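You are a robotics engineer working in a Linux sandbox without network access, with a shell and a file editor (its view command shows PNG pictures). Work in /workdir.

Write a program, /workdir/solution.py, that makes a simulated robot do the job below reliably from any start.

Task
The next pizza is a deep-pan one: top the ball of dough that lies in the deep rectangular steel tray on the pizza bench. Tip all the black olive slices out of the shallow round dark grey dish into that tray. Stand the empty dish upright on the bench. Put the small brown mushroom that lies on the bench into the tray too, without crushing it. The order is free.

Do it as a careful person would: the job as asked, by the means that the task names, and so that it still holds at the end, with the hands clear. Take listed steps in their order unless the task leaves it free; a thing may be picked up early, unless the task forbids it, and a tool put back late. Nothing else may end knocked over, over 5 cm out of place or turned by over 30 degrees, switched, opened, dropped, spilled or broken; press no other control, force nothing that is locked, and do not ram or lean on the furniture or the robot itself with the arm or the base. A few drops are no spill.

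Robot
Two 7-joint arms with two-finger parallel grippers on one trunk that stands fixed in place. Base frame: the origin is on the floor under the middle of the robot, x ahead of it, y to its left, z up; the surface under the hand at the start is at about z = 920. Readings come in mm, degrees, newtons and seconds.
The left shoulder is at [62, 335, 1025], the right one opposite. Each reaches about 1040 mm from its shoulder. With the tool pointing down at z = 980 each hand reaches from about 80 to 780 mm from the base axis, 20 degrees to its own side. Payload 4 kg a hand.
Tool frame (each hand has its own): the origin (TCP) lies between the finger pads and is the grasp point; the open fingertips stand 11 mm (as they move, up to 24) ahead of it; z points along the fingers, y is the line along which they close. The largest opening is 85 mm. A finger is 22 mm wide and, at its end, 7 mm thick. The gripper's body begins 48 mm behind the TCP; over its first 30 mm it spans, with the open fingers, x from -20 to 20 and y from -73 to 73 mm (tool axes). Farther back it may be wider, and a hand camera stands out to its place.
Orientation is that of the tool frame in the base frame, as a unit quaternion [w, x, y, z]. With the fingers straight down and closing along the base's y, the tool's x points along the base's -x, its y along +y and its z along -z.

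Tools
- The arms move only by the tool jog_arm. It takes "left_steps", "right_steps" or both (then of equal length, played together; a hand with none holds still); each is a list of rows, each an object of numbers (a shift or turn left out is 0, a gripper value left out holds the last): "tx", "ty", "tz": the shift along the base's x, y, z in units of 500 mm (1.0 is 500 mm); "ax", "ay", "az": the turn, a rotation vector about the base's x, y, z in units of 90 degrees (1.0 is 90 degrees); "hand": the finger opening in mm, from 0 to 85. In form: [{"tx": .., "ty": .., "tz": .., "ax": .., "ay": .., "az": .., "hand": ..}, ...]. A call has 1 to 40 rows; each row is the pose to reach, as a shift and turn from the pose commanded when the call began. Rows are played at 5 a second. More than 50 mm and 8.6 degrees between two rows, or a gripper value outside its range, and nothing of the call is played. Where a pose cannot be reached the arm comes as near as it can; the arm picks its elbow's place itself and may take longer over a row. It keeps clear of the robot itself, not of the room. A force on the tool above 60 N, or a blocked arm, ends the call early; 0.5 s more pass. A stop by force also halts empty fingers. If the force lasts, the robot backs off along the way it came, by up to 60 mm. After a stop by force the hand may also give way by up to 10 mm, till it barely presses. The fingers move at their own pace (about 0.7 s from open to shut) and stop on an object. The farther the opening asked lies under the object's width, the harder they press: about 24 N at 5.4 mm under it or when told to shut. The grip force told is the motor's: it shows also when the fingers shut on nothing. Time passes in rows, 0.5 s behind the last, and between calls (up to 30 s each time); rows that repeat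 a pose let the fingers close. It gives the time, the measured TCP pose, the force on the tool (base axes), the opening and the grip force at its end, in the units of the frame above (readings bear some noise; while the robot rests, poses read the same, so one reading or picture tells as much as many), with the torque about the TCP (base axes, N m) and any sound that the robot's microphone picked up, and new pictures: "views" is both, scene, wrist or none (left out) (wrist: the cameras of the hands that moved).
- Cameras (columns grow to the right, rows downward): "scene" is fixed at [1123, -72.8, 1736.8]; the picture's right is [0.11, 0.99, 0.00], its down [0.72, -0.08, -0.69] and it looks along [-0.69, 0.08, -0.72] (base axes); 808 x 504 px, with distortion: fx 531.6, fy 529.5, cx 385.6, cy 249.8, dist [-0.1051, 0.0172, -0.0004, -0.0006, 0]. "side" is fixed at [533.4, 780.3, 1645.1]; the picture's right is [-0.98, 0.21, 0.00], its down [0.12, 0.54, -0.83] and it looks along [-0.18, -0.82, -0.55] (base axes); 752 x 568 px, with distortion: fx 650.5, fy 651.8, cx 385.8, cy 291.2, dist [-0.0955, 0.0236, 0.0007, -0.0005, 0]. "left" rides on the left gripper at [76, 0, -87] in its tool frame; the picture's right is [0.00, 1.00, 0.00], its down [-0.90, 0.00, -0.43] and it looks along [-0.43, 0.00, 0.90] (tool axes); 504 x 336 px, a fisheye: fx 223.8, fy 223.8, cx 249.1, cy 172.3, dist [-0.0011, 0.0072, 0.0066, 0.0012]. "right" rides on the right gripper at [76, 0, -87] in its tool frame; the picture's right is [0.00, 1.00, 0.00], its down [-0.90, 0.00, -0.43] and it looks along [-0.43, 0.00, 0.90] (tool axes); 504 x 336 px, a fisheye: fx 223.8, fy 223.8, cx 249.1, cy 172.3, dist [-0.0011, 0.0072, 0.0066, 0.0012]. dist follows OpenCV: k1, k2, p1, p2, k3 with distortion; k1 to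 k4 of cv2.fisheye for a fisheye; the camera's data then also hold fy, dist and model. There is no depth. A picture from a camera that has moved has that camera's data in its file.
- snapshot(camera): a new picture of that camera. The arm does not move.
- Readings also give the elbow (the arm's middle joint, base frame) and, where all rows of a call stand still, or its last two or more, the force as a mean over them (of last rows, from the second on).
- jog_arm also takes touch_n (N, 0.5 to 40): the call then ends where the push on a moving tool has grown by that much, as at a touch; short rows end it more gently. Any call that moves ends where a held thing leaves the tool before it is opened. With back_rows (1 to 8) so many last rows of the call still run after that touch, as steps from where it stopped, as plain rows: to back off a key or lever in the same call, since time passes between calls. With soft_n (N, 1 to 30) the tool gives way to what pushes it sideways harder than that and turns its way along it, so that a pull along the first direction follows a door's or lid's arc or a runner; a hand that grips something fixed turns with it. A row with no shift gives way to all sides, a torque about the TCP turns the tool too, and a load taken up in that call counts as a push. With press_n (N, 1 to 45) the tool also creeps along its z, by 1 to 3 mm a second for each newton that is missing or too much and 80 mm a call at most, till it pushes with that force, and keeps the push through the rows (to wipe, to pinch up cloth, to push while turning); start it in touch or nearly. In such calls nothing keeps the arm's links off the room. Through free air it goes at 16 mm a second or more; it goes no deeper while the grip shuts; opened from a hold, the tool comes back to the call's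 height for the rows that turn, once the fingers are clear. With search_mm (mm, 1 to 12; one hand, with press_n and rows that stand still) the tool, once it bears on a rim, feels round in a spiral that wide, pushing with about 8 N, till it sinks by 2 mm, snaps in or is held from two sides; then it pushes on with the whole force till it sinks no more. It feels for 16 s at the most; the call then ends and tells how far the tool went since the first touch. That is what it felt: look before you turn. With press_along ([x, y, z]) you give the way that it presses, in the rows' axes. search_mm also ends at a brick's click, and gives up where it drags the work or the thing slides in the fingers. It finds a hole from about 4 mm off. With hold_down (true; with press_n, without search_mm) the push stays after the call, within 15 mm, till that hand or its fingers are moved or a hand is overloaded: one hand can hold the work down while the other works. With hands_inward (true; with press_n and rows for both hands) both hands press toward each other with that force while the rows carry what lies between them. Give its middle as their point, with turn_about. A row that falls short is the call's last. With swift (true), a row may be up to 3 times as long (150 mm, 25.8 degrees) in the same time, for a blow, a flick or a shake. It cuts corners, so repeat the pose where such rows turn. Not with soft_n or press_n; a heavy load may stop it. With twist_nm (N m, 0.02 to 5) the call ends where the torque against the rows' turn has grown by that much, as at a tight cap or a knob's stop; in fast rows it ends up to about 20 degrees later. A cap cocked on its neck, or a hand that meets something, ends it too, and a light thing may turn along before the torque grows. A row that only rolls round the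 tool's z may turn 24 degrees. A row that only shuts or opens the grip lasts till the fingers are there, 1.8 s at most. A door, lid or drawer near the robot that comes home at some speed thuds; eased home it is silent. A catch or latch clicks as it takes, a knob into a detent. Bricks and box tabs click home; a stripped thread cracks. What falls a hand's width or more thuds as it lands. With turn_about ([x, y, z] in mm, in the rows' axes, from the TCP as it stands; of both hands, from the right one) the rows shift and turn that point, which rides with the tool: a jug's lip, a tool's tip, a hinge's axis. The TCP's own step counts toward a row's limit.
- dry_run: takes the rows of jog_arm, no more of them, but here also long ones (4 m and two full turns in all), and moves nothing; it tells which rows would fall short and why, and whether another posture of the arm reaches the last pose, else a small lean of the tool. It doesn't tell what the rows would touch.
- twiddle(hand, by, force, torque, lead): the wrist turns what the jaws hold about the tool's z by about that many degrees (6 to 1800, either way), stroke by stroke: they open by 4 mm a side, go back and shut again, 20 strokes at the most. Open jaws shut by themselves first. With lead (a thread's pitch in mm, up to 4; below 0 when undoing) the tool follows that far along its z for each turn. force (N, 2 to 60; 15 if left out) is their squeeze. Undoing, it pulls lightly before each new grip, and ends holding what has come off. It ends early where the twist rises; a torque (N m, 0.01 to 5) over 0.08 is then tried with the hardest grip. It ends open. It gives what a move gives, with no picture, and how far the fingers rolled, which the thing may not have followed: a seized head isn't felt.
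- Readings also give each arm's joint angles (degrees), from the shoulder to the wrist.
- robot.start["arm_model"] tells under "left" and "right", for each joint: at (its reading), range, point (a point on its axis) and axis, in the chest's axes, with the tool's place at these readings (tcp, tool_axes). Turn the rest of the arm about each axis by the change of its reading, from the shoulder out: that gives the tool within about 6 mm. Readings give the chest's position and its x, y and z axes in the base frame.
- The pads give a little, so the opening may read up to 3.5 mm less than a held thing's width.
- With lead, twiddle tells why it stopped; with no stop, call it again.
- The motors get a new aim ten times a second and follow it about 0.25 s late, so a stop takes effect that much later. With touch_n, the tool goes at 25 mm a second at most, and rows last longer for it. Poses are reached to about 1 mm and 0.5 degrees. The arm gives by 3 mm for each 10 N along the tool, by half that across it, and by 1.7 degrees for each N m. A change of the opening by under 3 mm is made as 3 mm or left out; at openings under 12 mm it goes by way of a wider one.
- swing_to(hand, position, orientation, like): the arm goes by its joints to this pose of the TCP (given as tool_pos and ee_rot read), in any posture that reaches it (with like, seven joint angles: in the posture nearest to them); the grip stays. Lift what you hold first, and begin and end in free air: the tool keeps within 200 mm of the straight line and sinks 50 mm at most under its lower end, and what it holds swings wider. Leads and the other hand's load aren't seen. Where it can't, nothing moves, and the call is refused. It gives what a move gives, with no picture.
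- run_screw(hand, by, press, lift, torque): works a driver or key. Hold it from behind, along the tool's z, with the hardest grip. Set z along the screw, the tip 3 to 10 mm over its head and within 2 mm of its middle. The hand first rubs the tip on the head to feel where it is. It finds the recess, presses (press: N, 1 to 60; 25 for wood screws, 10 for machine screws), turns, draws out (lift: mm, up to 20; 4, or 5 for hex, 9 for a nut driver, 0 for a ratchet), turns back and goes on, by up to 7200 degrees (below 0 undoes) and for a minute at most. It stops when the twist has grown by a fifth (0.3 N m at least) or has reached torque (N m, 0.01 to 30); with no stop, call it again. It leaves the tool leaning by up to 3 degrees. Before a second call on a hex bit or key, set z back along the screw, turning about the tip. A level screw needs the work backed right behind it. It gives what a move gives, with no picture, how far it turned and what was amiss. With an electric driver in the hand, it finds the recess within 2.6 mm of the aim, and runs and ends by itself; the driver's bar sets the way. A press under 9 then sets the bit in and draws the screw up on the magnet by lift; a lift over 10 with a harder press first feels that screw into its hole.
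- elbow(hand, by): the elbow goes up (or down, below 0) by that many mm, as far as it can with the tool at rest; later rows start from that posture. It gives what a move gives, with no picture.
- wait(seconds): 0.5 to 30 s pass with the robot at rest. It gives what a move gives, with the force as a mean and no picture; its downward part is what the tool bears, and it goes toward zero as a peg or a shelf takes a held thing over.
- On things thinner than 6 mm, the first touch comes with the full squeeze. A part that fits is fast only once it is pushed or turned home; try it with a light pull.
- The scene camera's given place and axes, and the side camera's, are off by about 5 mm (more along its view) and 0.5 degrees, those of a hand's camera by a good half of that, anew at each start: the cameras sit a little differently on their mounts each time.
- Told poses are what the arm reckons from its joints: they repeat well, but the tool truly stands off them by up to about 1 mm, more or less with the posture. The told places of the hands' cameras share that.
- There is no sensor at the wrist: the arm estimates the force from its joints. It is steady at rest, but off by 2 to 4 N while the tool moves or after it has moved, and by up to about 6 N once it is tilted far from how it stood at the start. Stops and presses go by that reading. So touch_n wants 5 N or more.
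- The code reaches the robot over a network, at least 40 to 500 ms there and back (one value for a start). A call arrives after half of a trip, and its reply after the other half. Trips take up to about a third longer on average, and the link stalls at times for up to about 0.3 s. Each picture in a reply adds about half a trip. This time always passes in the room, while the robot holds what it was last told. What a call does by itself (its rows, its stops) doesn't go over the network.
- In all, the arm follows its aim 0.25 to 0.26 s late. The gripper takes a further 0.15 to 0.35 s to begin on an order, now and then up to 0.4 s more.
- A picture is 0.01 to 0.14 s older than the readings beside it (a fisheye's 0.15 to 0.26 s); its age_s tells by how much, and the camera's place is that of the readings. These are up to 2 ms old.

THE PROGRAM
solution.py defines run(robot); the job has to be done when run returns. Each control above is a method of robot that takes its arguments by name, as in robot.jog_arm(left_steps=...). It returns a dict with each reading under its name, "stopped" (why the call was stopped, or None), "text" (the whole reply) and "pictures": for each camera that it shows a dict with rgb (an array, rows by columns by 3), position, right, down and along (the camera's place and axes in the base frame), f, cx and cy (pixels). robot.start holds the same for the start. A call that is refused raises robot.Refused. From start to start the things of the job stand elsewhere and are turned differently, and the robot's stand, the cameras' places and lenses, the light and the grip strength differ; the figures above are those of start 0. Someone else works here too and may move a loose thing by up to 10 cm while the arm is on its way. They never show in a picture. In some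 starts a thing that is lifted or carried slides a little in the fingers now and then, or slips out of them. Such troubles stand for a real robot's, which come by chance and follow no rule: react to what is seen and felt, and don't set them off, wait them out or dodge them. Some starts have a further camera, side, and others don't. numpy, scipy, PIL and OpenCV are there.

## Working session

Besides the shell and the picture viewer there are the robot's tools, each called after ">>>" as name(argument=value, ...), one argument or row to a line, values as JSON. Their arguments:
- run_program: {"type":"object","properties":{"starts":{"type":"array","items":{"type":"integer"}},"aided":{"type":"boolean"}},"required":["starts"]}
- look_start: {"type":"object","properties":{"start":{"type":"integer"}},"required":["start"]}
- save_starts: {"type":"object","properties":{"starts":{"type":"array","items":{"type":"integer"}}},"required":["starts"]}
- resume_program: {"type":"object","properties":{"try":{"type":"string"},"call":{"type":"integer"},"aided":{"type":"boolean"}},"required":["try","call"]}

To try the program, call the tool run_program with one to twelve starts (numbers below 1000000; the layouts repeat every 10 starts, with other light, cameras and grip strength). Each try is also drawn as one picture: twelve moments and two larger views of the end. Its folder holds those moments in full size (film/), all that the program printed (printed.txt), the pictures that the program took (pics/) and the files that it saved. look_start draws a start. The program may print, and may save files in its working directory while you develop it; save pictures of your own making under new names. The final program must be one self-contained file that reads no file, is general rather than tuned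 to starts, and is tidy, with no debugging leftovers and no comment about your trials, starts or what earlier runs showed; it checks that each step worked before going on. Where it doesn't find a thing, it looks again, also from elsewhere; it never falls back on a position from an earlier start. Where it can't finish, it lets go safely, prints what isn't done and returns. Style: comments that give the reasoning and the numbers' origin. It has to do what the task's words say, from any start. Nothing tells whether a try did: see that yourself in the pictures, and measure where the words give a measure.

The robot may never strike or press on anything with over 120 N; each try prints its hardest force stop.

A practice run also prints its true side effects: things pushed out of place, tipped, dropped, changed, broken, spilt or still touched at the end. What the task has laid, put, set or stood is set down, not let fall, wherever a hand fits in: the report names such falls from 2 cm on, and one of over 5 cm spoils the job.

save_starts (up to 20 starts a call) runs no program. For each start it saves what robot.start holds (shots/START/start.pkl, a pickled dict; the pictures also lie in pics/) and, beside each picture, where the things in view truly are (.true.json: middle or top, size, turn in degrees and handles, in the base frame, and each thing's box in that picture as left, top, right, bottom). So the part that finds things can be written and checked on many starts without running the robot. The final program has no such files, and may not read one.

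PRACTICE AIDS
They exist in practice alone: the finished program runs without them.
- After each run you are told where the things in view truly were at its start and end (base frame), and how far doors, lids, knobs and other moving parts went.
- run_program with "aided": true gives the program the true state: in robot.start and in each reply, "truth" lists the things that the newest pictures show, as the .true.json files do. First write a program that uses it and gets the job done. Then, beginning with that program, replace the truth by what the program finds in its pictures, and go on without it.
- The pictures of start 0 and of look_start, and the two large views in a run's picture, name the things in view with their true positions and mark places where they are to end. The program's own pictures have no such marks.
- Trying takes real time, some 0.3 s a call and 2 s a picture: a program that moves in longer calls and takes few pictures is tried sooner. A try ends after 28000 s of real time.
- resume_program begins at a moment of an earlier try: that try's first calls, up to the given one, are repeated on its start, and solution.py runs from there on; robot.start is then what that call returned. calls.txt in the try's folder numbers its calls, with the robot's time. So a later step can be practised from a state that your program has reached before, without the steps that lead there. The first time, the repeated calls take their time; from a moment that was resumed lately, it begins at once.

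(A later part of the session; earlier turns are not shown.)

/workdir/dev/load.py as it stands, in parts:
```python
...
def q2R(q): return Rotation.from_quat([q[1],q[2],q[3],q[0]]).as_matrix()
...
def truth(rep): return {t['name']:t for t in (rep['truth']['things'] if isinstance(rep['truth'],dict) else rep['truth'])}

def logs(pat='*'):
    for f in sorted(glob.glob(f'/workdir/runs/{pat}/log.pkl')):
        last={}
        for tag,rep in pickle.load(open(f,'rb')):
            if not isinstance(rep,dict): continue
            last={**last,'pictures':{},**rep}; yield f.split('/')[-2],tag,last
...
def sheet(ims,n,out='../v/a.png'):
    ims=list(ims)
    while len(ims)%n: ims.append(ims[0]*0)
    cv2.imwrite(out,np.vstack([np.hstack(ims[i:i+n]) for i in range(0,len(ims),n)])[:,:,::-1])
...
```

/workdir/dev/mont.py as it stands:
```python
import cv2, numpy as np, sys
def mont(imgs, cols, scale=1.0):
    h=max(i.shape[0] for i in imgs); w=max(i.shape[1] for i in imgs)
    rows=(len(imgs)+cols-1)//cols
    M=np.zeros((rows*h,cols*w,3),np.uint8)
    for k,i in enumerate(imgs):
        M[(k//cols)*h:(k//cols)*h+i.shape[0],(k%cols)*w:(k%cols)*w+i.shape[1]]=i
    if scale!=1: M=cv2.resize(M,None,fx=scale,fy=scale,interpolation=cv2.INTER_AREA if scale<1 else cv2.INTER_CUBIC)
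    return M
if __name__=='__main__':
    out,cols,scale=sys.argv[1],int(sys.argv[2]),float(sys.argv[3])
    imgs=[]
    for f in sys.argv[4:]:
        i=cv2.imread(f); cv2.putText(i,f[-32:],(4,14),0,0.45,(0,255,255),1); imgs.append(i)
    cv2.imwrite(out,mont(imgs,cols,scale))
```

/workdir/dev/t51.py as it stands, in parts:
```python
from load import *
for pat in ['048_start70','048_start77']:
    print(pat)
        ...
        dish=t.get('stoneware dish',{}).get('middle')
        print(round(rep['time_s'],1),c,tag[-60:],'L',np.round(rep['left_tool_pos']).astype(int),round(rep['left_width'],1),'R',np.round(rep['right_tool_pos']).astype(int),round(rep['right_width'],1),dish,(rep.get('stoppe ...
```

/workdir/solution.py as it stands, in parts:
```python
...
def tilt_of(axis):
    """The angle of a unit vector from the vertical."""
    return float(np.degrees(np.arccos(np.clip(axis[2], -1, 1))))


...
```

```bash
cd /workdir; sed -n 430,1063p solution.py
```

```text
SAFE_Z = TRAY_Z + 70    # from here up a hand, also with the mushroom in it, passes over everything
PINCH_Z = BENCH_Z + 32  # the cap's widest part then lies on the pads, 15 mm above the fingertips


class Hand:
    """One arm with its gripper and its camera."""

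    def __init__(self, robot, side):
        self.robot, self.side, self.reply = robot, side, robot.start
        self.sign = 1 if side == "left" else -1
        self.parked = False
        self.still_holds = None  # while something is carried: a test for whether it is still there
        self.camera_offset = np.zeros(3)  # in the tool's frame
        model = robot.start["arm_model"][side]
        shoulder, elbow, wrist = np.array(model["point"])[[1, 3, 5]]
        self.shoulder = robot.start["chest position"] + shoulder @ robot.start["chest axes"]
        self.length = np.linalg.norm(model["tcp"] - wrist)
        # 35 mm short of a straight arm, where the joints would race.
        self.reach = np.linalg.norm(elbow - shoulder) + np.linalg.norm(wrist - elbow) - 35

    def read(self, name):
        return self.reply[f"{self.side}_{name}"]

    def pose(self):
        return np.array(self.read("tool_pos")), Rotation.from_quat(np.roll(self.read("ee_rot"), -1)).as_matrix()

    def view(self):
        tool = self.pose()
        picture = self.robot.snapshot(camera=self.side)["pictures"][self.side]
        return View(picture, tool[1] @ self.camera_offset, tool, self.read("width"))

    def wrist(self, pose):
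        return backed(pose, self.length)[0]

    def stretch(self, pose):
        return np.linalg.norm(self.wrist(pose) - self.shoulder)

    def within_reach(self, pose):
        """The pose with the tool leaned toward the shoulder as far as the arm's length asks."""
        for _ in range(30):
            if self.stretch(pose) <= self.reach:
                break
            pose = pose[0], turn(np.cross(pose[1][:, 2], pose[0] - self.shoulder), 1.5) @ pose[1]
        return pose

    def twist(self, pose):
        """The tool's yaw against the arm's own direction, 0 to 360: the last joint can't turn through 0."""
        return self.sign * (bearing(-pose[1][:, 0]) - bearing(self.wrist(pose) - self.shoulder)) % 360

    def downward(self, point, twist, lean=0):
        """The pose with the fingers pointing down at a point, leaned about the line along which they close."""
        point = np.array(point, float)
        yaw = bearing(point - self.shoulder) + self.sign * twist
        return self.within_reach((point, turn(Z, yaw) @ DOWN @ turn(Y, lean)))

    def steps(self, way, mm, degrees):
        """Poses from here through those of `way`, at most so far apart."""
        poses = []
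        for (start, axes), end in zip([self.pose()] + way, way):
            shift, swing = end[0] - start, Rotation.from_matrix(end[1] @ axes.T).as_rotvec()
            count = int(max(np.linalg.norm(shift) / mm, np.degrees(np.linalg.norm(swing)) / degrees)) + 1
            poses += [(start + part * shift, Rotation.from_rotvec(part * swing).as_matrix() @ axes)
                      for part in np.arange(1, count + 1) / count]
        return poses

    def rows(self, poses):
        """Rows count from the measured pose, which also makes up for the arm's give under a load."""
        start, axes = self.pose()
        rows = [np.r_[(point - start) / 500, Rotation.from_matrix(to @ axes.T).as_rotvec(degrees=True) / 90]
                for point, to in poses]
        return [dict(zip(("tx", "ty", "tz", "ax", "ay", "az"), map(float, row))) for row in rows]

    def can(self, way):
        reply = self.robot.dry_run(**{f"{self.side}_steps": self.rows(way)})
        return "fall short" not in reply["text"]

    def gap(self, pose):
        """How far the tool is from a pose; a degree counts as 2 mm."""
        point, axes = compose(inverse(self.pose()), pose)
        return np.linalg.norm(point) + 2 * np.degrees(Rotation.from_matrix(axes).magnitude())

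    def move(self, way, mm=35, degrees=7.5, touch=None):
        """Follow the poses of `way`. With touch (N) it ends at a touch, and returns whether there was one."""
        self.parked = False
        guard = {} if touch is None else {"touch_n": touch}
        ahead = self.steps(way, mm, degrees)
        while ahead:
            part = ahead[:20]  # so that a call's rotation vectors stay under half a turn
            rows = self.rows(self.steps(part[:1], mm + 1, degrees + 0.5) + part[1:])
            self.reply = self.robot.jog_arm(**{f"{self.side}_steps": rows}, **guard)
            stopped = self.reply["stopped"]
            if stopped and "left the tool" in stopped:
                # A light hold can lose touch for a moment, so it is tested before it is given up.
                if self.still_holds and not self.holds():
                    raise Trouble("it slipped out of the fingers")
            elif stopped and touch:
                return True
            elif stopped:
                raise Trouble(stopped)
            # A call also ends at a row that falls a little short; the rest may well be in reach.
            gaps = [self.gap(pose) for pose in part]
            ahead = ahead[len(part) if gaps[-1] < 12 and not stopped else int(np.argmin(gaps)) + 1:]
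            if min(gaps) > (40 if ahead else 12):
                raise Trouble(f"the {self.side} hand can't reach")
        return False

    def grip(self, *openings):
        """Set the fingers to each opening in turn; the last row is repeated so that they settle."""
        rows = [{"hand": float(opening)} for opening in openings + openings[-1:] * 3]
        self.reply = self.robot.jog_arm(**{f"{self.side}_steps": rows})
        if self.reply["stopped"]:  # nudging a light thing can end the call while the fingers still go on
            self.reply = self.robot.wait(seconds=1)

    def squeeze(self):
        """The grip force, as the mean of four readings: a light one wavers by 0.3 N."""
        return np.mean([self.robot.wait(seconds=0.5)[f"{self.side}_finger_force"] for _ in range(4)])

    def holds(self):
        return self.still_holds is not None and self.still_holds()

    def route(self, pose):
        """The way to a pose; a long turn gets a stop half way, so that it goes round the free side."""
        here = self.pose()
        if abs(self.twist(here) - self.twist(pose)) < 150:
            return [pose]
        return [self.downward((here[0] + pose[0]) / 2, (self.twist(here) + self.twist(pose)) / 2), pose]

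    def rise(self, height=SAFE_Z):
        point, axes = self.pose()
        if point[2] < height - 5:
            self.move([self.within_reach((np.r_[point[:2], height], axes))], mm=25)

    def lower(self):
        """Go straight down till what is held rests on something, at most to the height it was taken at."""
        point, axes = self.pose()
        self.move([(np.r_[point[:2], PINCH_Z], axes)], mm=5, touch=6)

    def swing(self, pose, posture=None):
        """Go by the joints into a posture, by default with the elbow up; a swing may sink by 50 mm."""
        self.rise(SAFE_Z + 50)
        self.parked = False
        self.reply = self.robot.swing_to(
            hand=self.side, position=pose[0].tolist(),
            orientation=np.roll(Rotation.from_matrix(pose[1]).as_quat(), 1).tolist(),
            like=posture or [0, 0, 0, 80, 0, 100, 180 - self.twist(pose)])
        if self.reply["stopped"]:
            raise Trouble(self.reply["stopped"])

    def park(self):
        """Wait high up before its own shoulder, out of the other arm's way."""
        if not self.parked:
            self.swing(self.downward((340, 370 * self.sign, 1200), 30))
            self.parked = True


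# ---------------------------------------------------------------- where the hands go

PINCH_OPENING = 72.0  # 11 mm of play on each side of the cap
WALL_OPENING = 26.0   # 10 mm of play on each side of the dish's wall; the lower finger still clears the bench
WALL_DEPTH = 40.0     # of the fingertips below the rim: the deeper, the less the dish's weight pries them apart
TWISTS = np.arange(30, 331, 10)


def plan_pinch(hand, mushroom, tray, dish, liked_twist):
    """The grasp on the mushroom that keeps the hand, and its camera's sight, clear of tray and dish."""
    points = np.vstack([gripper_points(PINCH_OPENING, 12), np.linspace(CAMERA, CAP_RADIUS * X, 12)])
    options = []
    for twist, lean in itertools.product(TWISTS, (0, -15, 15, -30, 30, -45, 45)):
        pose = hand.downward(np.r_[mushroom, PINCH_Z], twist, lean)
        room = clearance(place(pose, points), tray, dish=dish)
        options.append((min(room, 15) - abs(lean) / 3 - abs(twist - liked_twist) / 100, room, pose))
    _, room, pose = max(options, key=lambda option: option[0])
    if room < 2:
        raise Trouble("no hand fits round the mushroom")
    return pose


def plan_spot(hand, tray, dough, height):
    """The pose in the tray that leaves most room round hand and mushroom, with little turning to get there."""
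    cap = circle(CAP_RADIUS, 12)[0] - 15 * Z
    points = np.vstack([gripper_points(2 * CAP_RADIUS + 14, 16), cap * [1, 1, -1]])
    now = hand.twist(hand.pose())
    options = []
    for spot in place(tray_pose(tray), level_grid((0, 0), (96, 72), height - TRAY_Z, 12).reshape(-1, 3)):
        if clearance(spot + cap, tray, dough) > 12:
            for twist in TWISTS[::2]:
                pose = hand.downward(spot, twist)
                room = clearance(place(pose, points), tray, dough)
                effort = tilt_of(-pose[1][:, 2]) + abs(twist - now) / 60 + apart(spot, hand.shoulder) / 40
                options.append((min(room, 20) - effort, room, pose))
    _, room, pose = max(options, key=lambda option: option[0], default=(0, 0, None))
    if room < 5:
        raise Trouble("there is no room for the mushroom in the tray")
    return pose


def wall_grip(hand):
    """The tool's pose on the dish's wall, in the dish's frame, whose x points to the pouring lip.

    The fingers lie along the wall. They hold it 140 degrees from the lip: out of the
    olives' way, with the weight hanging nearly along them while it pours, and the camera on top."""
    out = turn(Z, 140 * hand.sign) @ X
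    up = np.sin(np.radians(WALL_LEAN)) * out + np.cos(np.radians(WALL_LEAN)) * Z
    camera = hand.sign * np.cross(Z, out)
    return (DISH_RADIUS - 2) * out - (WALL_DEPTH - 24) * up, np.c_[camera, np.cross(camera, up), -up]


FULL_TILT = 132  # the last slices catch on the lip and hang there up to about 125 degrees
CARRY = TRAY_HEIGHT + 60  # the lift that takes the dish over the flange even if it sags by 20 degrees
FOLDED = 275  # the least distance from shoulder to wrist; the elbow's stop is at 243
# The pour swings the elbow half way round the shoulder's upright axis. Begun from these joint angles,
# that takes the first joint toward its middle; in the mirror posture it would run into its stop.
POURING_POSTURE = [110, 30, 70, 100, -15, 60, 55]


def tipped(hand, tray, tilt, lift=0):
    """The dish's pose over the tray at this tilt.

    It pours toward the arm's own side, which the wrist can follow well past the upright. The lip
    stays 25 mm short of the middle, as the olives fly on. It sinks to just above the flange as
    soon as the dish's bottom has risen clear of it, and rises again as the hand comes down."""
    heading = turn(Z, hand.sign * np.interp(tilt, (20, 60, 120), (40, 60, 80)))
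    height = TRAY_Z + lift + np.interp(tilt, (20, 45, 65, 110, FULL_TILT), (64, 26, 8, 8, 30))
    axes = heading @ turn(Y, tilt)
    pose = np.r_[tray[:2], height] - 25 * heading[:, 0] - DISH_RADIUS * axes[:, 0], axes
    # The tray is wide enough to bring the lip up to 40 mm nearer where the arm is too short.
    tool = compose(pose, wall_grip(hand))
    nearer = (hand.shoulder - hand.wrist(tool)) * [1, 1, 0]
    return shifted(pose, np.clip(1.2 * (hand.stretch(tool) - hand.reach), 0, 40) * nearer / np.linalg.norm(nearer))


def wall_grasp(hand, dish, yaw=40):
    """At a yaw of 40 degrees the grasp lies on the side of the dish that faces the robot."""
    return compose(standing(dish, hand.sign * yaw), wall_grip(hand))


def slack(hand, dish, tray):
    """How far the arm stays from being folded up at the dish and from being stretched out over the tray."""
    return min(hand.stretch(wall_grasp(hand, dish)) - FOLDED,
               hand.reach - hand.stretch(compose(tipped(hand, tray, 45), wall_grip(hand))))


def plan_wall_grasp(hand, dish, tray):
    """A grasp from which the arm, in the posture that it has, can do the whole pour; or None."""
    pour = [compose(tipped(hand, tray, tilt), wall_grip(hand)) for tilt in (20, 45, 65, 90, 110, FULL_TILT)]
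    for yaw in (40, 55, 25, 70, 10):
        grasp = wall_grasp(hand, dish, yaw)
        if (hand.stretch(grasp) > FOLDED and clearance(place(grasp, gripper_points(WALL_OPENING, 12)), tray) > 10
                and hand.can([shifted(grasp, CARRY * Z), grasp, shifted(grasp, CARRY * Z)] + pour)):
            return grasp
    return None


def plan_stand(dish, tray, bare):
    """The dish's pose on the bench from which it goes straight up past the tray's flange.

    That is its own place, unless it and the tray have been moved together. It then gives way by
    preference toward `bare`, where nothing lies, and hardly toward the robot, where the bench ends."""
    spots = level_grid(dish[0], (20, 400), RIM_Z, 5).reshape(-1, 3)
    spots = spots[beside_tray(spots, tray) > DISH_RADIUS + 12]
    way = np.linalg.norm(spots - dish[0], axis=1) + 0.5 * np.linalg.norm(spots[:, :2] - bare, axis=1)
    return spots[way.argmin()], dish[1]


# ---------------------------------------------------------------- the job

FINDERS = {"tray": find_tray, "dish": find_dish, "mushroom": find_mushroom}
FREE_FINGERS = 0.2  # the grip force that fingers may read when they touch nothing
ON_WALL = 8.5       # the widest opening on the dish's bare, curved wall; each mm more is 2 degrees of sag


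class Job:
    def __init__(self, robot):
        self.robot = robot
        self.left, self.right = self.hands = Hand(robot, "left"), Hand(robot, "right")
        self.fixed = {name: np.zeros(3) for name in robot.start["pictures"] if name not in ("left", "right")}
        self.at = {}       # where each thing was last seen
        self.dough = None  # in the tray's frame
        self.held = None   # the dish's pose in the frame of the tool that holds it
        self.bare = None   # where the mushroom lay, so that nothing else does
        # A mushroom on its side holds only some ways round, so each attempt comes from another.
        self.twists = itertools.cycle((90, 140, 50, 180))

    # -------- looking

    def views(self):
        """New pictures from the fixed cameras and from the hands that are over the bench."""
        return ([View(self.robot.snapshot(camera=name)["pictures"][name], offset)
                 for name, offset in self.fixed.items()] + [hand.view() for hand in self.hands if not hand.parked])
< truncated lines 291-314 >
...for name, view in zip(self.fixed, views):
            alone = find_tray([view], self.at["tray"])
            if alone is not None and apart(alone, self.at["tray"]) < 30:
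                self.fixed[name][:2] = (self.at["tray"] - alone)[:2]
        for name in ("dish", "mushroom"):
            found = FINDERS[name](views)
            if found is not None:
                self.at[name] = found
        for views in itertools.chain([views], self.outlooks()):
            self.dough = find_dough(views, self.at["tray"])
            if self.dough is not None:
                return
        raise Trouble("no dough is seen in the tray")

    def where(self, name):
        if name not in self.at:
            self.search(name)
        return self.at[name]

    def clear_the_way(self, hand):
        (self.left if hand is self.right else self.right).park()

    def close_in(self, hand, name, plan, look):
        """Go through the poses that plan() gives, looking at the thing from each and following it.

        The last pose is held till a look confirms the one before. If the thing turns out to have
        been moved, the hand rises, it is searched for and the plan is made anew."""
        for _ in range(4):
            self.clear_the_way(hand)
            first = self.at[name]
            stages = plan()
            hand.rise()
            for count, stage in enumerate(stages + stages[-1:] * 2, 1):
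                before = self.at[name]
                hand.move(hand.route(shifted(stage, np.r_[(before - first)[:2], 0])), mm=30)
                seen = look(before)
                if seen is None or apart(seen, before) > 13:  # thrice the cameras' usual error
                    break
                self.at[name] = seen
                if count >= len(stages) and apart(seen, before) < 5:
                    return shifted(stage, np.r_[(seen - first)[:2], 0])
            hand.rise()
            self.search(name)
        raise Trouble(f"the {name} is never where it was just seen")

    def let_go(self, hand, put_back, opening):
        """Open the fingers, but not in the air: what they still hold is put back, or else lowered where it is."""
        for set_down in (put_back, hand.lower):
            try:
                if hand.holds():
                    set_down()
                break
            except (Trouble, self.robot.Refused) as trouble:
                print("Setting down broke off:", trouble)
        hand.still_holds = None
        hand.grip(opening)

    # -------- the mushroom

    def move_mushroom(self):
        hand = self.left if self.where("mushroom")[1] > self.at["tray"][1] - 100 else self.right
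        hand.grip(PINCH_OPENING)
        twist = next(self.twists)

        def plan():
            grasp = plan_pinch(hand, self.at["mushroom"], self.at["tray"], self.at.get("dish"), twist)
            return [hand.within_reach(backed(grasp, mm)) for mm in (150, 100, 65, 35)]

        def look(near):
            return find_mushroom([hand.view()], near, within=40)

        def put_back():
            if hand.gap(grasp) > 80:
                hand.rise()
                hand.move(hand.route(hand.within_reach(shifted(grasp, (SAFE_Z - PINCH_Z) * Z))))
            hand.move([grasp], mm=5, touch=8)

        grasp = backed(self.close_in(hand, "mushroom", plan, look), -35)
        if upside_down(hand.view(), self.at["mushroom"]):
            # Its cap then lies 15 mm lower, and so farther along the camera's slanting sight.
            # The fingertips can follow it down by 6 mm before they come near the bench.
            grasp = shifted(grasp, -11 * grasp[1][:, 0] - 6 * Z)
        if self.bare is None:
            self.bare = grasp[0][:2]
        try:
            if hand.move([grasp], mm=5, touch=8):
                raise Trouble("the hand met something on its way down to the mushroom")
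            seen = look(self.at["mushroom"])
            if seen is None or apart(seen, self.at["mushroom"]) > 13:
                raise Trouble("the mushroom was moved at the last moment")
            self.pinch(hand)
            self.lay_mushroom(hand, grasp)
        finally:
            self.let_go(hand, put_back, 2 * CAP_RADIUS + 14)
            self.at["mushroom"] = hand.pose()[0][:2]
            hand.move([hand.within_reach(backed(hand.pose(), 40))], mm=20)
            hand.rise(SAFE_Z + 30)

    @staticmethod
    def pinch(hand):
        """Shut on the cap just till it is felt: 0.5 N carry it, and it dents from 7 N on.

        From a millimetre under a thing's width the jaws may press with 20 N, so the opening goes
        down by a quarter of that a time. They can't make such small steps, so each begins from wider."""
        for opening in np.arange(2 * CAP_RADIUS, 38, -0.25):  # lying on its side it is 44 mm wide
            hand.grip(opening + 5, opening)
            if hand.read("finger_force") > FREE_FINGERS and hand.squeeze() >= 0.5:
                return
        raise Trouble("the fingers found no mushroom")

    def lay_mushroom(self, hand, grasp):
        depths = []

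        def holds():
            depth = mushroom_in_hand(hand.view())
            depths.extend([] if depth is None else [depth])
            return depth is not None or hand.squeeze() > FREE_FINGERS

        def slid():
            """How far it has slid toward the fingertips."""
            if not holds():
                raise Trouble("the mushroom is not in the fingers")
            return np.clip(depths[-1] - depths[0], 0, 15) if depths else 0

        def plan():
            spot = plan_spot(hand, self.at["tray"], self.dough, PINCH_Z)
            return [hand.within_reach(shifted(spot, mm * Z)) for mm in (165, 120, 80)]

        slid()
        hand.still_holds = holds
        for back in (18, 65):
            hand.move([hand.within_reach(backed(grasp, back))], mm=15)
            if slid() > 8:  # over half way to the tips: taking it anew is safer than carrying it on
                raise Trouble("the mushroom slides in the fingers")
        above = self.close_in(hand, "tray", plan, lambda near: find_tray(self.views(), near))
        height = grasp[0][2] + TRAY_FLOOR + slid()
        if hand.move([hand.downward(np.r_[above[0][:2], height], hand.twist(above))], mm=5, touch=8):
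            raise Trouble("the hand met something in the tray")
        hand.still_holds = None

    def mushroom_is_in_tray(self):
        self.search("mushroom")
        spot = place(inverse(tray_pose(self.at["tray"])), np.r_[self.at["mushroom"], 0])
        return bool(np.all(np.abs(spot[:2]) < TRAY_HALF - TRAY_FLANGE))

    # -------- the dish

    def hand_for_dish(self):
        """Bring the arm that is better placed for the pour over the dish; if it can't do it, the other."""
        dish, tray = self.where("dish"), self.at["tray"]
        for hand in sorted(self.hands, key=lambda hand: -slack(hand, dish, tray)):
            self.clear_the_way(hand)
            with contextlib.suppress(self.robot.Refused):
                hand.swing(shifted(wall_grasp(hand, dish), 210 * Z), POURING_POSTURE)
                if plan_wall_grasp(hand, dish, tray):
                    return hand
        raise Trouble("neither arm can take the dish and tip it")

    def move_dish(self):
        hand = self.hand_for_dish()
        hand.grip(WALL_OPENING)
        off_the_rim = WALL_DEPTH + 11

        def plan():
            grasp = plan_wall_grasp(hand, self.at["dish"], self.at["tray"])
            if grasp is None:
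                raise Trouble(f"the {hand.side} arm can no longer take the dish")
            return [shifted(backed(grasp, off_the_rim), mm * Z) for mm in (110, 65, 30, 0)]

        grasp = backed(self.close_in(hand, "dish", plan, lambda near: dish_up_close(hand.view(), near)), -off_the_rim)
        home = compose(grasp, inverse(wall_grip(hand)))
        try:
            self.take_wall(hand, grasp)
            self.lift_dish(hand, home)
            self.pour(hand)
        finally:
            self.let_go(hand, lambda: self.stand_dish(hand, home), WALL_OPENING - 4)
            hand.move([backed(hand.pose(), off_the_rim)], mm=12)
            hand.rise(SAFE_Z + 30)

    def take_wall(self, hand, grasp):
        """First shut on the bare top of the wall, which centres the dish. Then slide down the wall
        nearly shut, which pushes the olives aside instead of pinching one."""

        def shut_at(pose):
            if hand.move([pose], mm=5, touch=8):
                raise Trouble("a finger met something at the dish")
            hand.grip(0)
            if not 2 < hand.read("width") < ON_WALL:
                raise Trouble(f"the fingers shut to {hand.read('width')} mm, so not on the dish's wall")

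        shut_at(backed(grasp, WALL_DEPTH - 17))
        hand.grip(9)  # 2 mm of play on each side of the wall, less than a slice is thick
        shut_at(grasp)
        # The dish's pose is known now, so what the camera makes of it is the camera's own error.
        self.held = inverse(wall_grip(hand))
        hand.camera_offset = np.zeros(3)
        view = hand.view()
        seen = fit_rim(view, self.held, np.c_[view.axes @ view.tool[1], np.zeros((3, 3))], (10, 10, 18))
        if seen is None:
            raise Trouble("the dish doesn't lie in the fingers as it should")
        hand.camera_offset = self.held[0] - seen[0]
        hand.still_holds = lambda: hand.read("width") > 1

    def measure_dish(self, hand):
        """Between flat pads the wall can slide out, pivot about their closing line, and rock a little."""
        if not hand.holds():
            raise Trouble("the dish slipped out of the fingers")
        view = hand.view()
        if hand.read("width") < ON_WALL:
            ways = np.array([[0, 0, 1, 0, 0, 0], [0, 0, 0, 0, 0.5, 0], [0, 0, 0, 1, 0, 0]])
            self.held = fit_rim(view, shifted(inverse(wall_grip(hand)), 10 * Z), ways, (14, 60, 8)) or self.held
        return view

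    def test_hold(self, hand):
        """A wall that has slid can pry the fingers apart; it is then better put back and taken anew."""
        if hand.read("width") >= ON_WALL:
            raise Trouble("the dish sags in the fingers")
        self.measure_dish(hand)

    def carry(self, hand, way, **how):
        """Move the dish through these poses of its own, however it lies in the fingers."""
        return hand.move([compose(pose, inverse(self.held)) for pose in way], **how)

    def tilt(self, hand):
        return tilt_of(compose(hand.pose(), self.held)[1][:, 2])

    def tip_to(self, hand, tilt, degrees, lift=0):
        tilts = np.linspace(max(self.tilt(hand), 20), tilt, 2 + int(abs(tilt - self.tilt(hand)) / 10))
        self.carry(hand, [tipped(hand, self.at["tray"], t, lift) for t in tilts], mm=22, degrees=degrees)

    def right_dish(self, hand):
        """Turn the dish back, higher than before, since it may hang lower in the fingers by now."""
        self.measure_dish(hand)
        self.tip_to(hand, 20, 6, lift=25)
        return self.measure_dish(hand)

    def clear_place(self, home):
        with contextlib.suppress(Trouble):  # better to go by the last sight of the tray than to keep the dish aloft
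            self.search("tray")
        return plan_stand(home, self.at["tray"], home[0][:2] if self.bare is None else self.bare)

    def lift_dish(self, hand, home):
        """Try the hold just off the bench, where a slip would spill nothing, and then go up."""
        clear = self.clear_place(home)
        self.carry(hand, [shifted(home, 4 * Z), shifted(clear, 15 * Z)], mm=8)
        self.test_hold(hand)
        self.carry(hand, [shifted(clear, CARRY * Z)], mm=20)

    def pour(self, hand):
        for stroke in (20, 32, 44):
            # The olives begin to run at about 60 degrees; before each stage dish and tray are looked at again.
            for tilt, degrees in ((20, 4), (55, 5), (FULL_TILT, 3)):
                self.test_hold(hand)
                self.search("tray")
                self.tip_to(hand, tilt, degrees)
            # A level shake throws off what hangs on the lip. A hard one turns the dish in the fingers,
            # so it begins gently; a slice that stayed slides back into view as the dish is righted.
            pose = compose(hand.pose(), self.held)
            self.carry(hand, [shifted(pose, stroke * np.cross(Z, pose[1][:, 1])), pose] * 3, mm=stroke + 2)
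            view = self.right_dish(hand)
            if not olives_in(view, compose(view.tool, self.held)):
                return

    def stand_dish(self, hand, home):
        """Stand the dish back where it stood, level, and feel it land."""
        if self.tilt(hand) > 40:
            self.right_dish(hand)
        if compose(hand.pose(), self.held)[0][2] > RIM_Z + 50:
            home = self.clear_place(home)
            for height in (CARRY, 80, 30):
                self.carry(hand, [shifted(home, height * Z)], mm=22, degrees=5)
                self.measure_dish(hand)
        # The camera tells its height to about 15 mm, so within that much of its old place it lands.
        self.carry(hand, [shifted(home, 15 * Z), shifted(home, -15 * Z)], mm=2.5, degrees=1.5, touch=6)
        self.at["dish"] = home[0][:2]

    def dish_is_empty(self):
        """Look into the dish from above; its rim is found only if it stands upright on the bench."""
        hand = next((hand for hand in self.hands if not hand.parked), self.right)

        def plan():  # with the camera about over the middle, the fingers hide nothing of it
            over = hand.downward(np.r_[self.at["dish"], SAFE_Z + 30], hand.twist(hand.pose()))
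            return [shifted(over, -50 * over[1][:, 0])]

        self.search("dish")
        self.close_in(hand, "dish", plan, lambda near: dish_up_close(hand.view(), near))
        return not olives_in(hand.view(), standing(self.at["dish"]))

    # -------- the whole

    def insist(self, action, is_done):
        """Do a step, look whether it is done, and repeat it if not."""
        for _ in range(4):
            try:
                action()
            except (Trouble, self.robot.Refused) as trouble:
                print("Broke off:", trouble)
            if is_done():
                return
        raise Trouble("four attempts failed")


def run(robot):
    def step(name, action, *arguments):
        try:
            action(*arguments)
        except (Trouble, robot.Refused) as trouble:
            print(f"NOT done: {name}: {trouble}")
            return False
        print("Done:", name)
        return True

    job = Job(robot)
    if step("finding the tray with the dough", job.survey):
        step("putting the mushroom into the tray", job.insist, job.move_mushroom, job.mushroom_is_in_tray)
        step("emptying the dish into the tray and standing it back", job.insist, job.move_dish, job.dish_is_empty)
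    else:
        print("NOT done: the mushroom and the olives; nothing was touched")
    for hand in job.hands:
        step(f"taking the {hand.side} hand away", hand.park)
```

```bash
cd /workdir/dev; cat > t52.py <<'E'
from load import *
import collections
res=collections.defaultdict(list)
for pat in ['04[2-8]_*']:
    last={}
    for d,tag,rep in logs(pat):
        if tag.endswith('pinch/squeeze'):
            s='left' if rep['left_tool_pos'][2]<1000 else 'right'
            last.setdefault(d,[]).append((rep[s+'_width'],rep[s+'_finger_force']))
    for d,v in last.items():
        res[int(d.split('start')[1])%10].append((d,v[-1][0],round(np.mean([x[1] for x in v[-4:]]),2)))
for k in sorted(res): print(k,res[k])
ims=[]
for d,tag,rep in logs('048_start77'):
    if 'mushroom' in tag and 'left' in rep['pictures'] and rep.get('call')=='snapshot':
        im=rep['pictures']['left']['rgb'][100:336,130:380].copy(); im=cv2.resize(im,None,fx=1.3,fy=1.3)
        t=truth(rep).get('mushroom',{}) if 'truth' in rep else {}
        print(rep['time_s'],tag,rep['left_tool_pos'],t.get('middle'),t.get('size'))
        cv2.putText(im,f"{rep['time_s']}",(5,15),0,0.5,(255,255,0),1); ims.append(im)
sheet(ims[:15],5)
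E
python3 t52.py
```

```text
0 [('042_start50', 49.0, np.float64(1.02)), ('043_start30', 48.7, np.float64(0.85)), ('044_start20', 48.8, np.float64(0.75)), ('045_start20', 48.8, np.float64(0.85)), ('046_start10', 48.8, np.float64(0.72)), ('048_start70', 48.8, np.float64(0.98))]
1 [('042_start51', 48.0, np.float64(0.65)), ('043_start31', 48.0, np.float64(0.5)), ('044_start21', 45.6, np.float64(0.55)), ('045_start21', 48.8, np.float64(1.1)), ('046_start11', 47.5, np.float64(0.9)), ('048_start71', 48.0, np.float64(0.82))]
2 [('042_start52', 48.6, np.float64(0.65)), ('043_start32', 49.2, np.float64(0.55)), ('044_start22', 49.2, np.float64(0.68)), ('045_start22', 47.6, np.float64(0.78)), ('046_start12', 45.9, np.float64(0.82)), ('048_start72', 49.0, np.float64(0.55))]
3 [('042_start53', 48.3, np.float64(0.85)), ('043_start33', 48.9, np.float64(0.5)), ('044_start23', 44.5, np.float64(1.12)), ('045_start23', 44.8, np.float64(0.98)), ('046_start13', 48.3, np.float64(1.05)), ('048_start73', 48.5, np.float64(1.12))]
4 [('042_start54', 48.7, np.float64(0.6)), ('043_start34', 45.2, np.float64(1.35)), ('044_start24', 48.1, np.float64(0.68)), ('045_start24', 48.5, np.float64(0.9)), ('046_start14', 48.4, np.float64(0.7)), ('048_start74', 48.9, np.float64(0.85))]
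5 [('042_start45', 47.7, np.float64(0.5)), ('042_start55', 47.2, np.float64(0.82)), ('043_start35', 47.6, np.float64(0.57)), ('044_start25', 47.5, np.float64(0.85)), ('045_start25', 45.2, np.float64(0.65)), ('046_start15', 43.3, np.float64(0.52)), ('046_start25', 48.6, np.float64(0.68)), ('048_start75', 47.2, np.float64(0.52))]
6 [('042_start56', 48.8, np.float64(0.62)), ('043_start36', 49.2, np.float64(0.65)), ('044_start26', 47.3, np.float64(0.88)), ('045_start26', 48.9, np.float64(0.9)), ('046_start16', 48.4, np.float64(0.85)), ('048_start76', 48.8, np.float64(1.0))]
7 [('042_start57', 49.3, np.float64(0.8)), ('043_start37', 48.7, np.float64(1.0)), ('044_start27', 48.8, np.float64(0.9)), ('046_start17', 49.2, np.float64(0.75)), ('048_start77', 44.9, np.float64(1.32))]
8 [('042_start58', 48.6, np.float64(0.75)), ('043_start38', 48.7, np.float64(0.73)), ('044_start28', 44.9, np.float64(0.8)), ('046_start18', 48.0, np.float64(1.27)), ('048_start78', 48.6, np.float64(0.88))]
9 [('042_start59', 47.3, np.float64(1.23)), ('043_start39', 47.6, np.float64(0.62)), ('044_start29', 47.1, np.float64(0.7)), ('045_start29', 42.9, np.float64(0.5)), ('046_start19', 49.1, np.float64(0.5)), ('048_start79', 47.6, np.float64(0.8))]
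13.0 move_mushroom/close_in/look/view [269.5, 215.6, 1101.1] None [50.0, 50.0, 44.0]
14.2 move_mushroom/close_in/look/view [277.3, 212.5, 1052.4] None [50.0, 50.0, 44.0]
15.4 move_mushroom/close_in/look/view [278.9, 213.7, 1017.4] None [50.0, 50.0, 44.0]
16.8 move_mushroom/close_in/look/view [278.0, 212.9, 986.3] None [50.0, 50.0, 44.0]
16.8 move_mushroom/view [278.0, 212.9, 986.3] None [50.0, 50.0, 44.0]
19.2 move_mushroom/look/view [280.4, 214.1, 952.3] None [50.0, 50.0, 44.0]
86.4 move_mushroom/lay_mushroom/slid/holds/view [280.4, 214.6, 952.6] None [50.0, 50.0, 44.0]
92.1 move_mushroom/lay_mushroom/slid/holds/view [279.5, 214.4, 970.0] None [50.0, 50.0, 44.0]
98.1 move_mushroom/lay_mushroom/slid/holds/view [278.8, 214.5, 1017.6] None [50.0, 50.0, 44.0]
107.6 move_mushroom/lay_mushroom/close_in/<lambda>/views/view [556.7, 74.6, 1116.6] None [50.0, 50.0, 44.0]
109.2 move_mushroom/lay_mushroom/close_in/<lambda>/views/view [555.1, 75.5, 1072.7] None [50.0, 50.0, 44.0]
110.7 move_mushroom/lay_mushroom/close_in/<lambda>/views/view [555.5, 75.4, 1031.9] None [50.0, 50.0, 44.0]
110.7 move_mushroom/lay_mushroom/slid/holds/view [555.5, 75.4, 1031.9] None [50.0, 50.0, 44.0]
124.2 mushroom_is_in_tray/search/outlooks/views/view [556.0, 75.5, 1120.1] None [50.0, 50.0, 44.0]
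```

View /workdir/v/a.png

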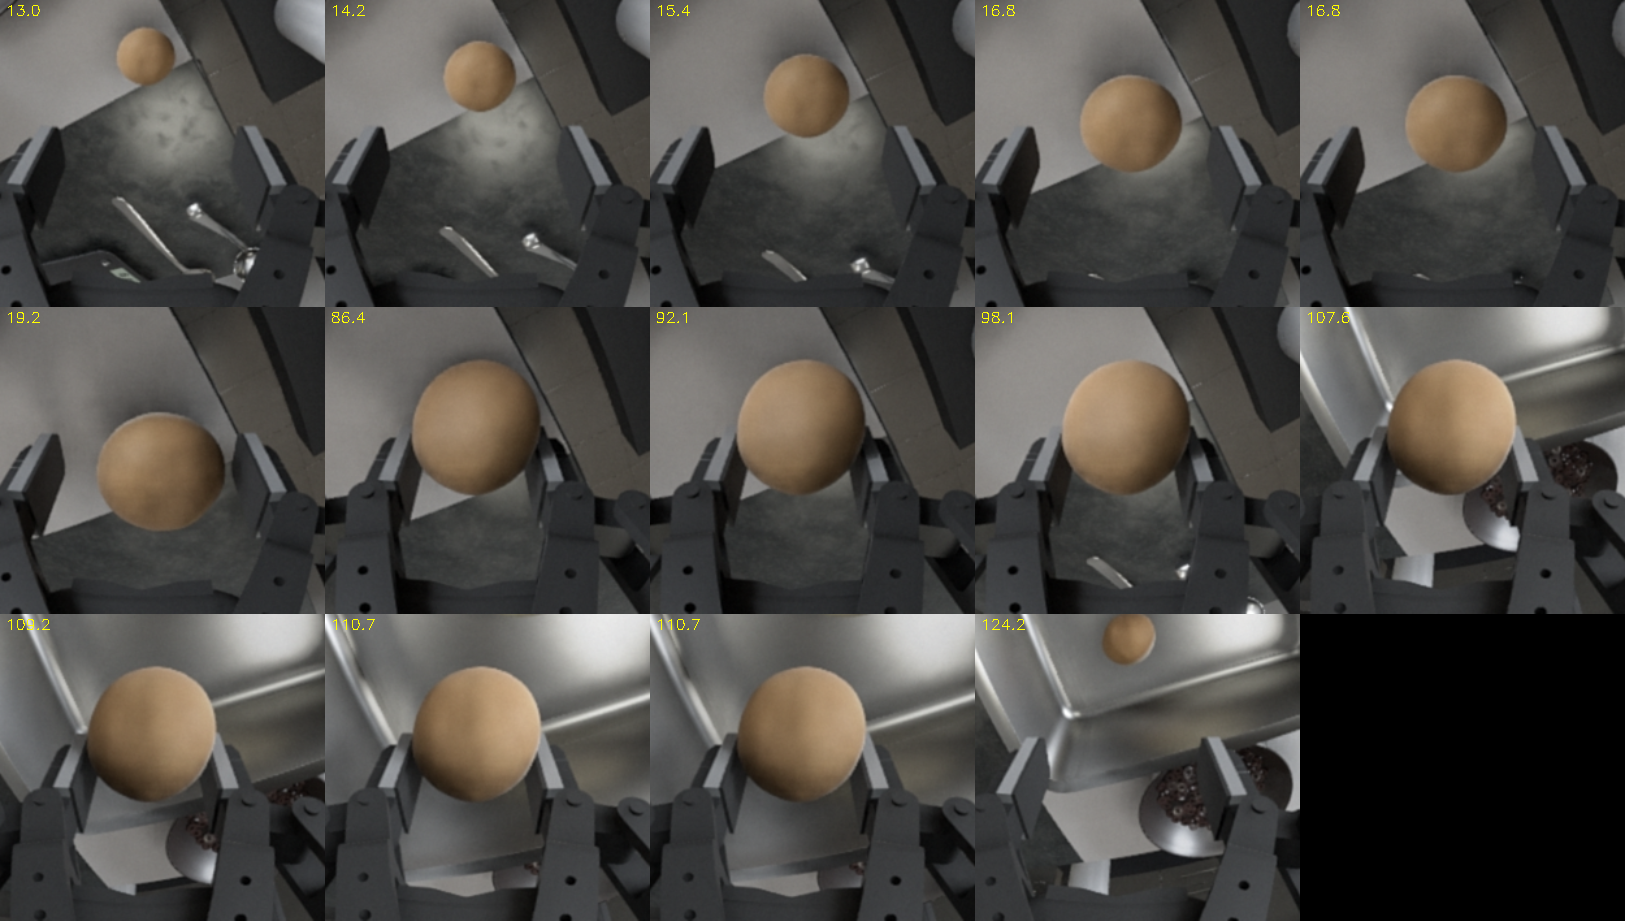

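```bash
cd /workdir/dev; cat > t53.py <<'E'
from load import *
rows=[]
for pat in ['04[2348]_*','03[5-9]_*','04[01]_*']:
    cur={}
    for d,tag,rep in logs(pat):
        c=cur.setdefault(d,{})
        if tag=='start':
            if 'truth' in rep:
                t=truth(rep).get('mushroom'); 
                if t: c['t']=np.array(t.get('middle') or t.get('middle_mm') or t.get('centre') or [0,0,0]) ; c['keys']=t
        if tag.endswith('pinch/grip') and 'done' not in c:
            s='left' if rep['left_tool_pos'][2]<1000 else 'right'
            if 'pose' not in c: c['pose']=(np.array(rep[s+'_tool_pos']),q2R(rep[s+'_ee_rot']))
            c['w']=rep[s+'_width']
        if 'lay_mushroom' in tag: c['done']=1
    for d,c in cur.items():
        if 't' in c and 'pose' in c:
            e=c['pose'][1].T@(c['t']+[0,0,10]-c['pose'][0]); rows.append((d,np.round(e,1),c['w'],round(tilt_of(-c['pose'][1][:,2]))))
print(c.get('keys'))
for r in sorted(rows,key=lambda r:r[2]): print(*r)
E
python3 t53.py | head -130; sed -n 1,215p ../solution.py
```

```text
{'name': 'mushroom', 'centre': [667.0, 273.0, 942.0], 'size': [50.0, 50.0, 44.0], 'yaw': -83.0, 'tilt': 0, 'foot_top_z': [920.0, 964.0]}
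048_start77 [-3.5  4.8  0.5] 44.9 0
043_start34 [ 3.  -0.9  0. ] 45.2 0
042_start55 [-0.1  0.9 -0.1] 47.2 0
048_start75 [-1.8 -0.4  0.6] 47.2 0
042_start59 [-0.8  0.  -0.2] 47.3 15
043_start35 [ 0.8 -0.   0.3] 47.6 0
048_start79 [ 3.1  1.2 -4.9] 47.6 15
042_start45 [4.3 2.4 0.2] 47.7 0
043_start39 [-1.6  0.4  0.9] 47.9 15
042_start51 [-0.8 -0.5  0.2] 48.0 0
043_start31 [-0.4  1.   0.4] 48.0 0
048_start71 [-1.5 -0.7  0.4] 48.0 0
042_start53 [-0.5  1.   0. ] 48.3 15
048_start73 [-0.8  2.3 -0.4] 48.5 15
042_start52 [-2.4 -1.6  1. ] 48.6 0
042_start58 [ 2.9 -3.3  1.1] 48.6 0
048_start78 [-3.  -2.5  0.1] 48.6 0
042_start54 [-0.8  1.3  0.5] 48.7 0
043_start30 [-1.6 -0.4  0.1] 48.7 0
043_start37 [-2.6  3.2  0.2] 48.7 0
043_start38 [ 2.4  0.8 -0.4] 48.7 0
042_start56 [ 0.1  3.7 -0.6] 48.8 0
048_start70 [ 0.2  0.  -0.3] 48.8 0
048_start76 [-4.1  4.3  0.7] 48.8 0
043_start33 [-0.5 -3.  -0.4] 48.9 0
048_start74 [-1.8  0.  -0.6] 48.9 0
042_start50 [-4.6 -1.9  0.5] 49.0 0
048_start72 [-1.9 -1.9 -1. ] 49.0 0
043_start32 [ 3.3 -4.3 -0.4] 49.2 0
043_start36 [ 2.1  0.2 -0.1] 49.2 0
042_start57 [-0.8  1.8  0.2] 49.3 0
"""Top the deep-pan pizza: mushroom and olive slices into the tray, the empty dish back on the bench.

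The mushroom goes first, so that it is set down on a clear floor and no finger presses on olives.
The dish is then pinched by its wall, tipped with its lip just inside the tray and stood back.
Things may be moved, or slide in the fingers, at any time: so every approach goes in short
stages with a new look after each, and what is held is measured again before it is relied on.

Units are mm, degrees and newtons. A pose is a pair (place, rotation matrix) in the base frame.
"""
import contextlib
import itertools

import cv2
import numpy as np
from scipy import fft, ndimage
from scipy.spatial.transform import Rotation

X, Y, Z = np.eye(3)
DOWN = np.diag([-1.0, 1.0, -1.0])  # fingers straight down, closing along the base's y

CAMERA = np.array([76.0, 0.0, -87.0])  # a hand's camera in its tool frame

# The things' sizes, measured in close pictures; heights count from the bench top.
BENCH_Z = 920.0         # given with the task
DISH_RADIUS = 95.5      # outer edge of the rim
DISH_HEIGHT = 45.0
DISH_FOOT = 68.0        # radius of the flat bottom
WALL_LEAN = 29.0        # of the dish's wall from the vertical, from the three figures above
TRAY_HALF = np.array([162.5, 132.5])  # outer edge of the flange: a GN 1/2 pan, 325 x 265
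TRAY_CORNER = 35.0      # radius of that edge's corners
TRAY_FLANGE = 14.0
TRAY_DRAFT = 12.0       # the walls stand this much farther in at the floor than at the top
TRAY_HEIGHT = 100.0
TRAY_FLOOR = 4.0
DOUGH_RADIUS = 50.0
DOUGH_HEIGHT = 50.0
CAP_RADIUS = 25.0       # of the mushroom
CAP_LEVEL = 31.0        # height of the middle of its brown top
TRAY_Z = BENCH_Z + TRAY_HEIGHT
RIM_Z = BENCH_Z + DISH_HEIGHT
MOVED_BY = 130.0        # the task's 100 mm that a thing may be moved by, and room for error


class Trouble(Exception):
    """A step could not be done or did not work."""


# ---------------------------------------------------------------- geometry

def turn(axis, degrees):
    return Rotation.from_rotvec(np.radians(degrees) * axis / np.linalg.norm(axis)).as_matrix()


def compose(a, b):
    """Pose b, given in the frame of pose a, in the frame that a is given in."""
    return a[0] + a[1] @ b[0], a[1] @ b[1]


def inverse(pose):
    return -pose[1].T @ pose[0], pose[1].T


def place(pose, points):
    return points @ pose[1].T + pose[0]


def shifted(pose, by):
    return pose[0] + by, pose[1]


def backed(pose, mm):
    """The tool's pose drawn back along its fingers."""
    return shifted(pose, -mm * pose[1][:, 2])


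def apart(a, b):
    return float(np.linalg.norm(np.subtract(a[:2], b[:2])))


def tilt_of(axis):
    """The angle of a unit vector from the vertical."""
    return float(np.degrees(np.arccos(np.clip(axis[2], -1, 1))))


def bearing(way):
    return np.degrees(np.arctan2(way[1], way[0]))


def circle(radius, count=72):
    """Points and outward normals of a level circle round the origin."""
    angle = np.linspace(0, 2 * np.pi, count, endpoint=False)
    normal = np.c_[np.cos(angle), np.sin(angle), np.zeros(count)]
    return radius * normal, normal


def flange():
    """Points and outward normals along both edges of the tray's flange, in the tray's frame."""
    core = np.r_[TRAY_HALF - TRAY_CORNER, 0]
    feet, normals = [], []
    for axis, side in itertools.product((0, 1), (-1, 1)):
        normal, along = side * np.eye(3)[axis], np.eye(3)[1 - axis]
        for step in np.linspace(-1, 1, int(core[1 - axis] / 2)):
            feet.append((normal + step * along) * core)
            normals.append(normal)
    for normal in circle(1, 36)[1] @ turn(Z, 5).T:
        feet.append(np.sign(normal) * core)
        normals.append(normal)
    feet, normals = np.array(feet), np.array(normals)
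    return (np.vstack([feet + TRAY_CORNER * normals, feet + (TRAY_CORNER - TRAY_FLANGE) * normals]),
            np.vstack([normals, normals]))


def standing(middle, yaw=0.0):
    """The pose of the dish on the bench; its frame lies in the middle of its rim."""
    return np.array([middle[0], middle[1], RIM_Z]), turn(Z, yaw)


def tray_pose(tray):
    """The frame in the middle of the tray's opening; a tray is (x, y, yaw of its long side)."""
    return np.array([tray[0], tray[1], TRAY_Z]), turn(Z, tray[2])


def gripper_points(opening, spacing):
    """Points that fill the gripper, in the tool frame.

    The fingers' and the body's figures are the task's; the rest was read off pictures of the hand."""
    half = opening / 2
    tip = 24 - 13 * (opening / 85) ** 2  # the fingertips swing forward as they shut
    knuckle = 58 + 15 * opening / 85
    # One half of the hand as blocks, each from a front face to a rear face: (x from, x to, y from, y to, z).
    blocks = [((-11, 11, half, half + 7, tip), (-11, 11, half, half + 14, tip - 38)),
              ((-14, 14, half, half + 20, tip - 38), (-20, 20, 0.7 * half, knuckle, -48)),
              ((-20, 20, 0.7 * half, knuckle, -48), (-20, 20, 0, knuckle, -62)),
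              ((-20, 20, 0, knuckle, -62), (-20, 20, 0, knuckle, -78)),
              ((-38, 38, 0, knuckle, -78), (-38, 75, 0, 45, -165)),
              ((-60, 95, 0, 22, -78), (-60, 95, 0, 22, -130))]

    def spread(a, b):
        return np.linspace(a, b, 2 + int(np.abs(np.subtract(a, b)).max() / spacing))

    points = np.vstack([np.stack(np.meshgrid(spread(x0, x1), spread(y0, y1), z), axis=-1).reshape(-1, 3)
                        for block in blocks for x0, x1, y0, y1, z in spread(*block)])
    return np.vstack([points, points * [1, -1, 1]])


def outside(*gaps):
    """The distance from a body, given the distances from each of the faces that bound it."""
    gaps = np.array(gaps)
    return np.linalg.norm(np.maximum(gaps, 0), axis=0) + np.minimum(gaps.max(axis=0), 0)


def beside_tray(points, tray):
    """How far outside the tray's flange points lie, seen from above."""
    offsets = np.abs(place(inverse(tray_pose(tray)), points)[:, :2])
    return outside(*(offsets - TRAY_HALF + TRAY_CORNER).T) - TRAY_CORNER


def clearance(points, tray, dough=None, dish=None):
    """The least distance of points from the tray's walls, the dough and the dish; below 0 inside them."""
    x, y, z = place(inverse(tray_pose(tray)), points).T
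    edge = beside_tray(points, tray)
    gaps = [outside(np.maximum(edge, TRAY_DRAFT * z / TRAY_HEIGHT - TRAY_FLANGE - edge), z)]
    if dough is not None:
        gaps.append(outside(np.hypot(x - dough[0], y - dough[1]) - DOUGH_RADIUS, z + TRAY_HEIGHT - DOUGH_HEIGHT))
    if dish is not None:
        gaps.append(outside(np.linalg.norm(points[:, :2] - dish, axis=1) - DISH_RADIUS, points[:, 2] - RIM_Z))
    return float(np.min(gaps))


# ---------------------------------------------------------------- pictures

EDGE = 0.03  # the step in log brightness per pixel that counts as half an edge; grain stays under it


class View:
    """One picture with its camera; for a hand's camera also the tool's pose and opening."""

    def __init__(self, picture, offset=0.0, tool=None, opening=None):
        self.camera, self.tool = picture, tool
        self.position = np.array(picture["position"], float) + offset
        self.axes = np.array([picture["right"], picture["down"], picture["along"]], float)
        # In the logarithm a step counts alike in light and shade; the 20 tames the grain in black.
        colour = np.log(cv2.GaussianBlur(picture["rgb"].astype(np.float32), (0, 0), 0.7) + 20)
        self.grey = colour.mean(axis=2)
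        self.slope = np.dstack(np.gradient(self.grey)[::-1])
        self.free = np.ones(self.grey.shape, np.uint8)
        if tool is not None:
            # Left out: the black beyond the fisheye's round picture, and the hand's own fingers.
            rows, columns = np.indices(self.grey.shape)
            self.free[np.hypot(columns - picture["cx"], rows - picture["cy"]) > 0.5 * self.grey.shape[1]] = 0
            fingers = gripper_points(opening, 2.5)
            pixels = self.project(place(tool, fingers[fingers[:, 2] > -78])).astype(int)
            self.free[tuple(np.clip(pixels[:, ::-1], 0, np.subtract(self.free.shape, 1)).T)] = 0
            self.free = cv2.erode(self.free, np.ones((9, 9), np.uint8))
        # Most of the room is steel and stone: the lit half gives the camera's exposure and colour cast.
        lit = (self.free > 0) & (self.grey >= np.median(self.grey[self.free > 0]))
        red, green, blue = np.moveaxis(colour, -1, 0)
        self.grey, self.warmth, self.green = (
            a - np.median(a[lit]) for a in (self.grey, red - blue, green - (red + blue) / 2))

    def project(self, points):
        """Pixels of points in the base frame; far outside the picture for what lies beside the lens."""
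        camera = self.camera
        x, y, z = np.moveaxis((points - self.position) @ self.axes.T, -1, 0)
        k = list(camera.get("dist", [])) + [0] * 5
        radius = np.hypot(x, y) + 1e-9
        angle = np.arctan2(radius, z)
        if camera.get("model") == "fisheye":
            angle = np.minimum(angle, 1.5)
            scale = angle * np.polyval([k[3], k[2], k[1], k[0], 1], angle ** 2) / radius
            u, v = x * scale, y * scale
        else:
            scale = np.tan(np.minimum(angle, 0.95)) / radius  # beyond that the lens model folds back
            x, y = x * scale, y * scale
            r2 = x * x + y * y
```

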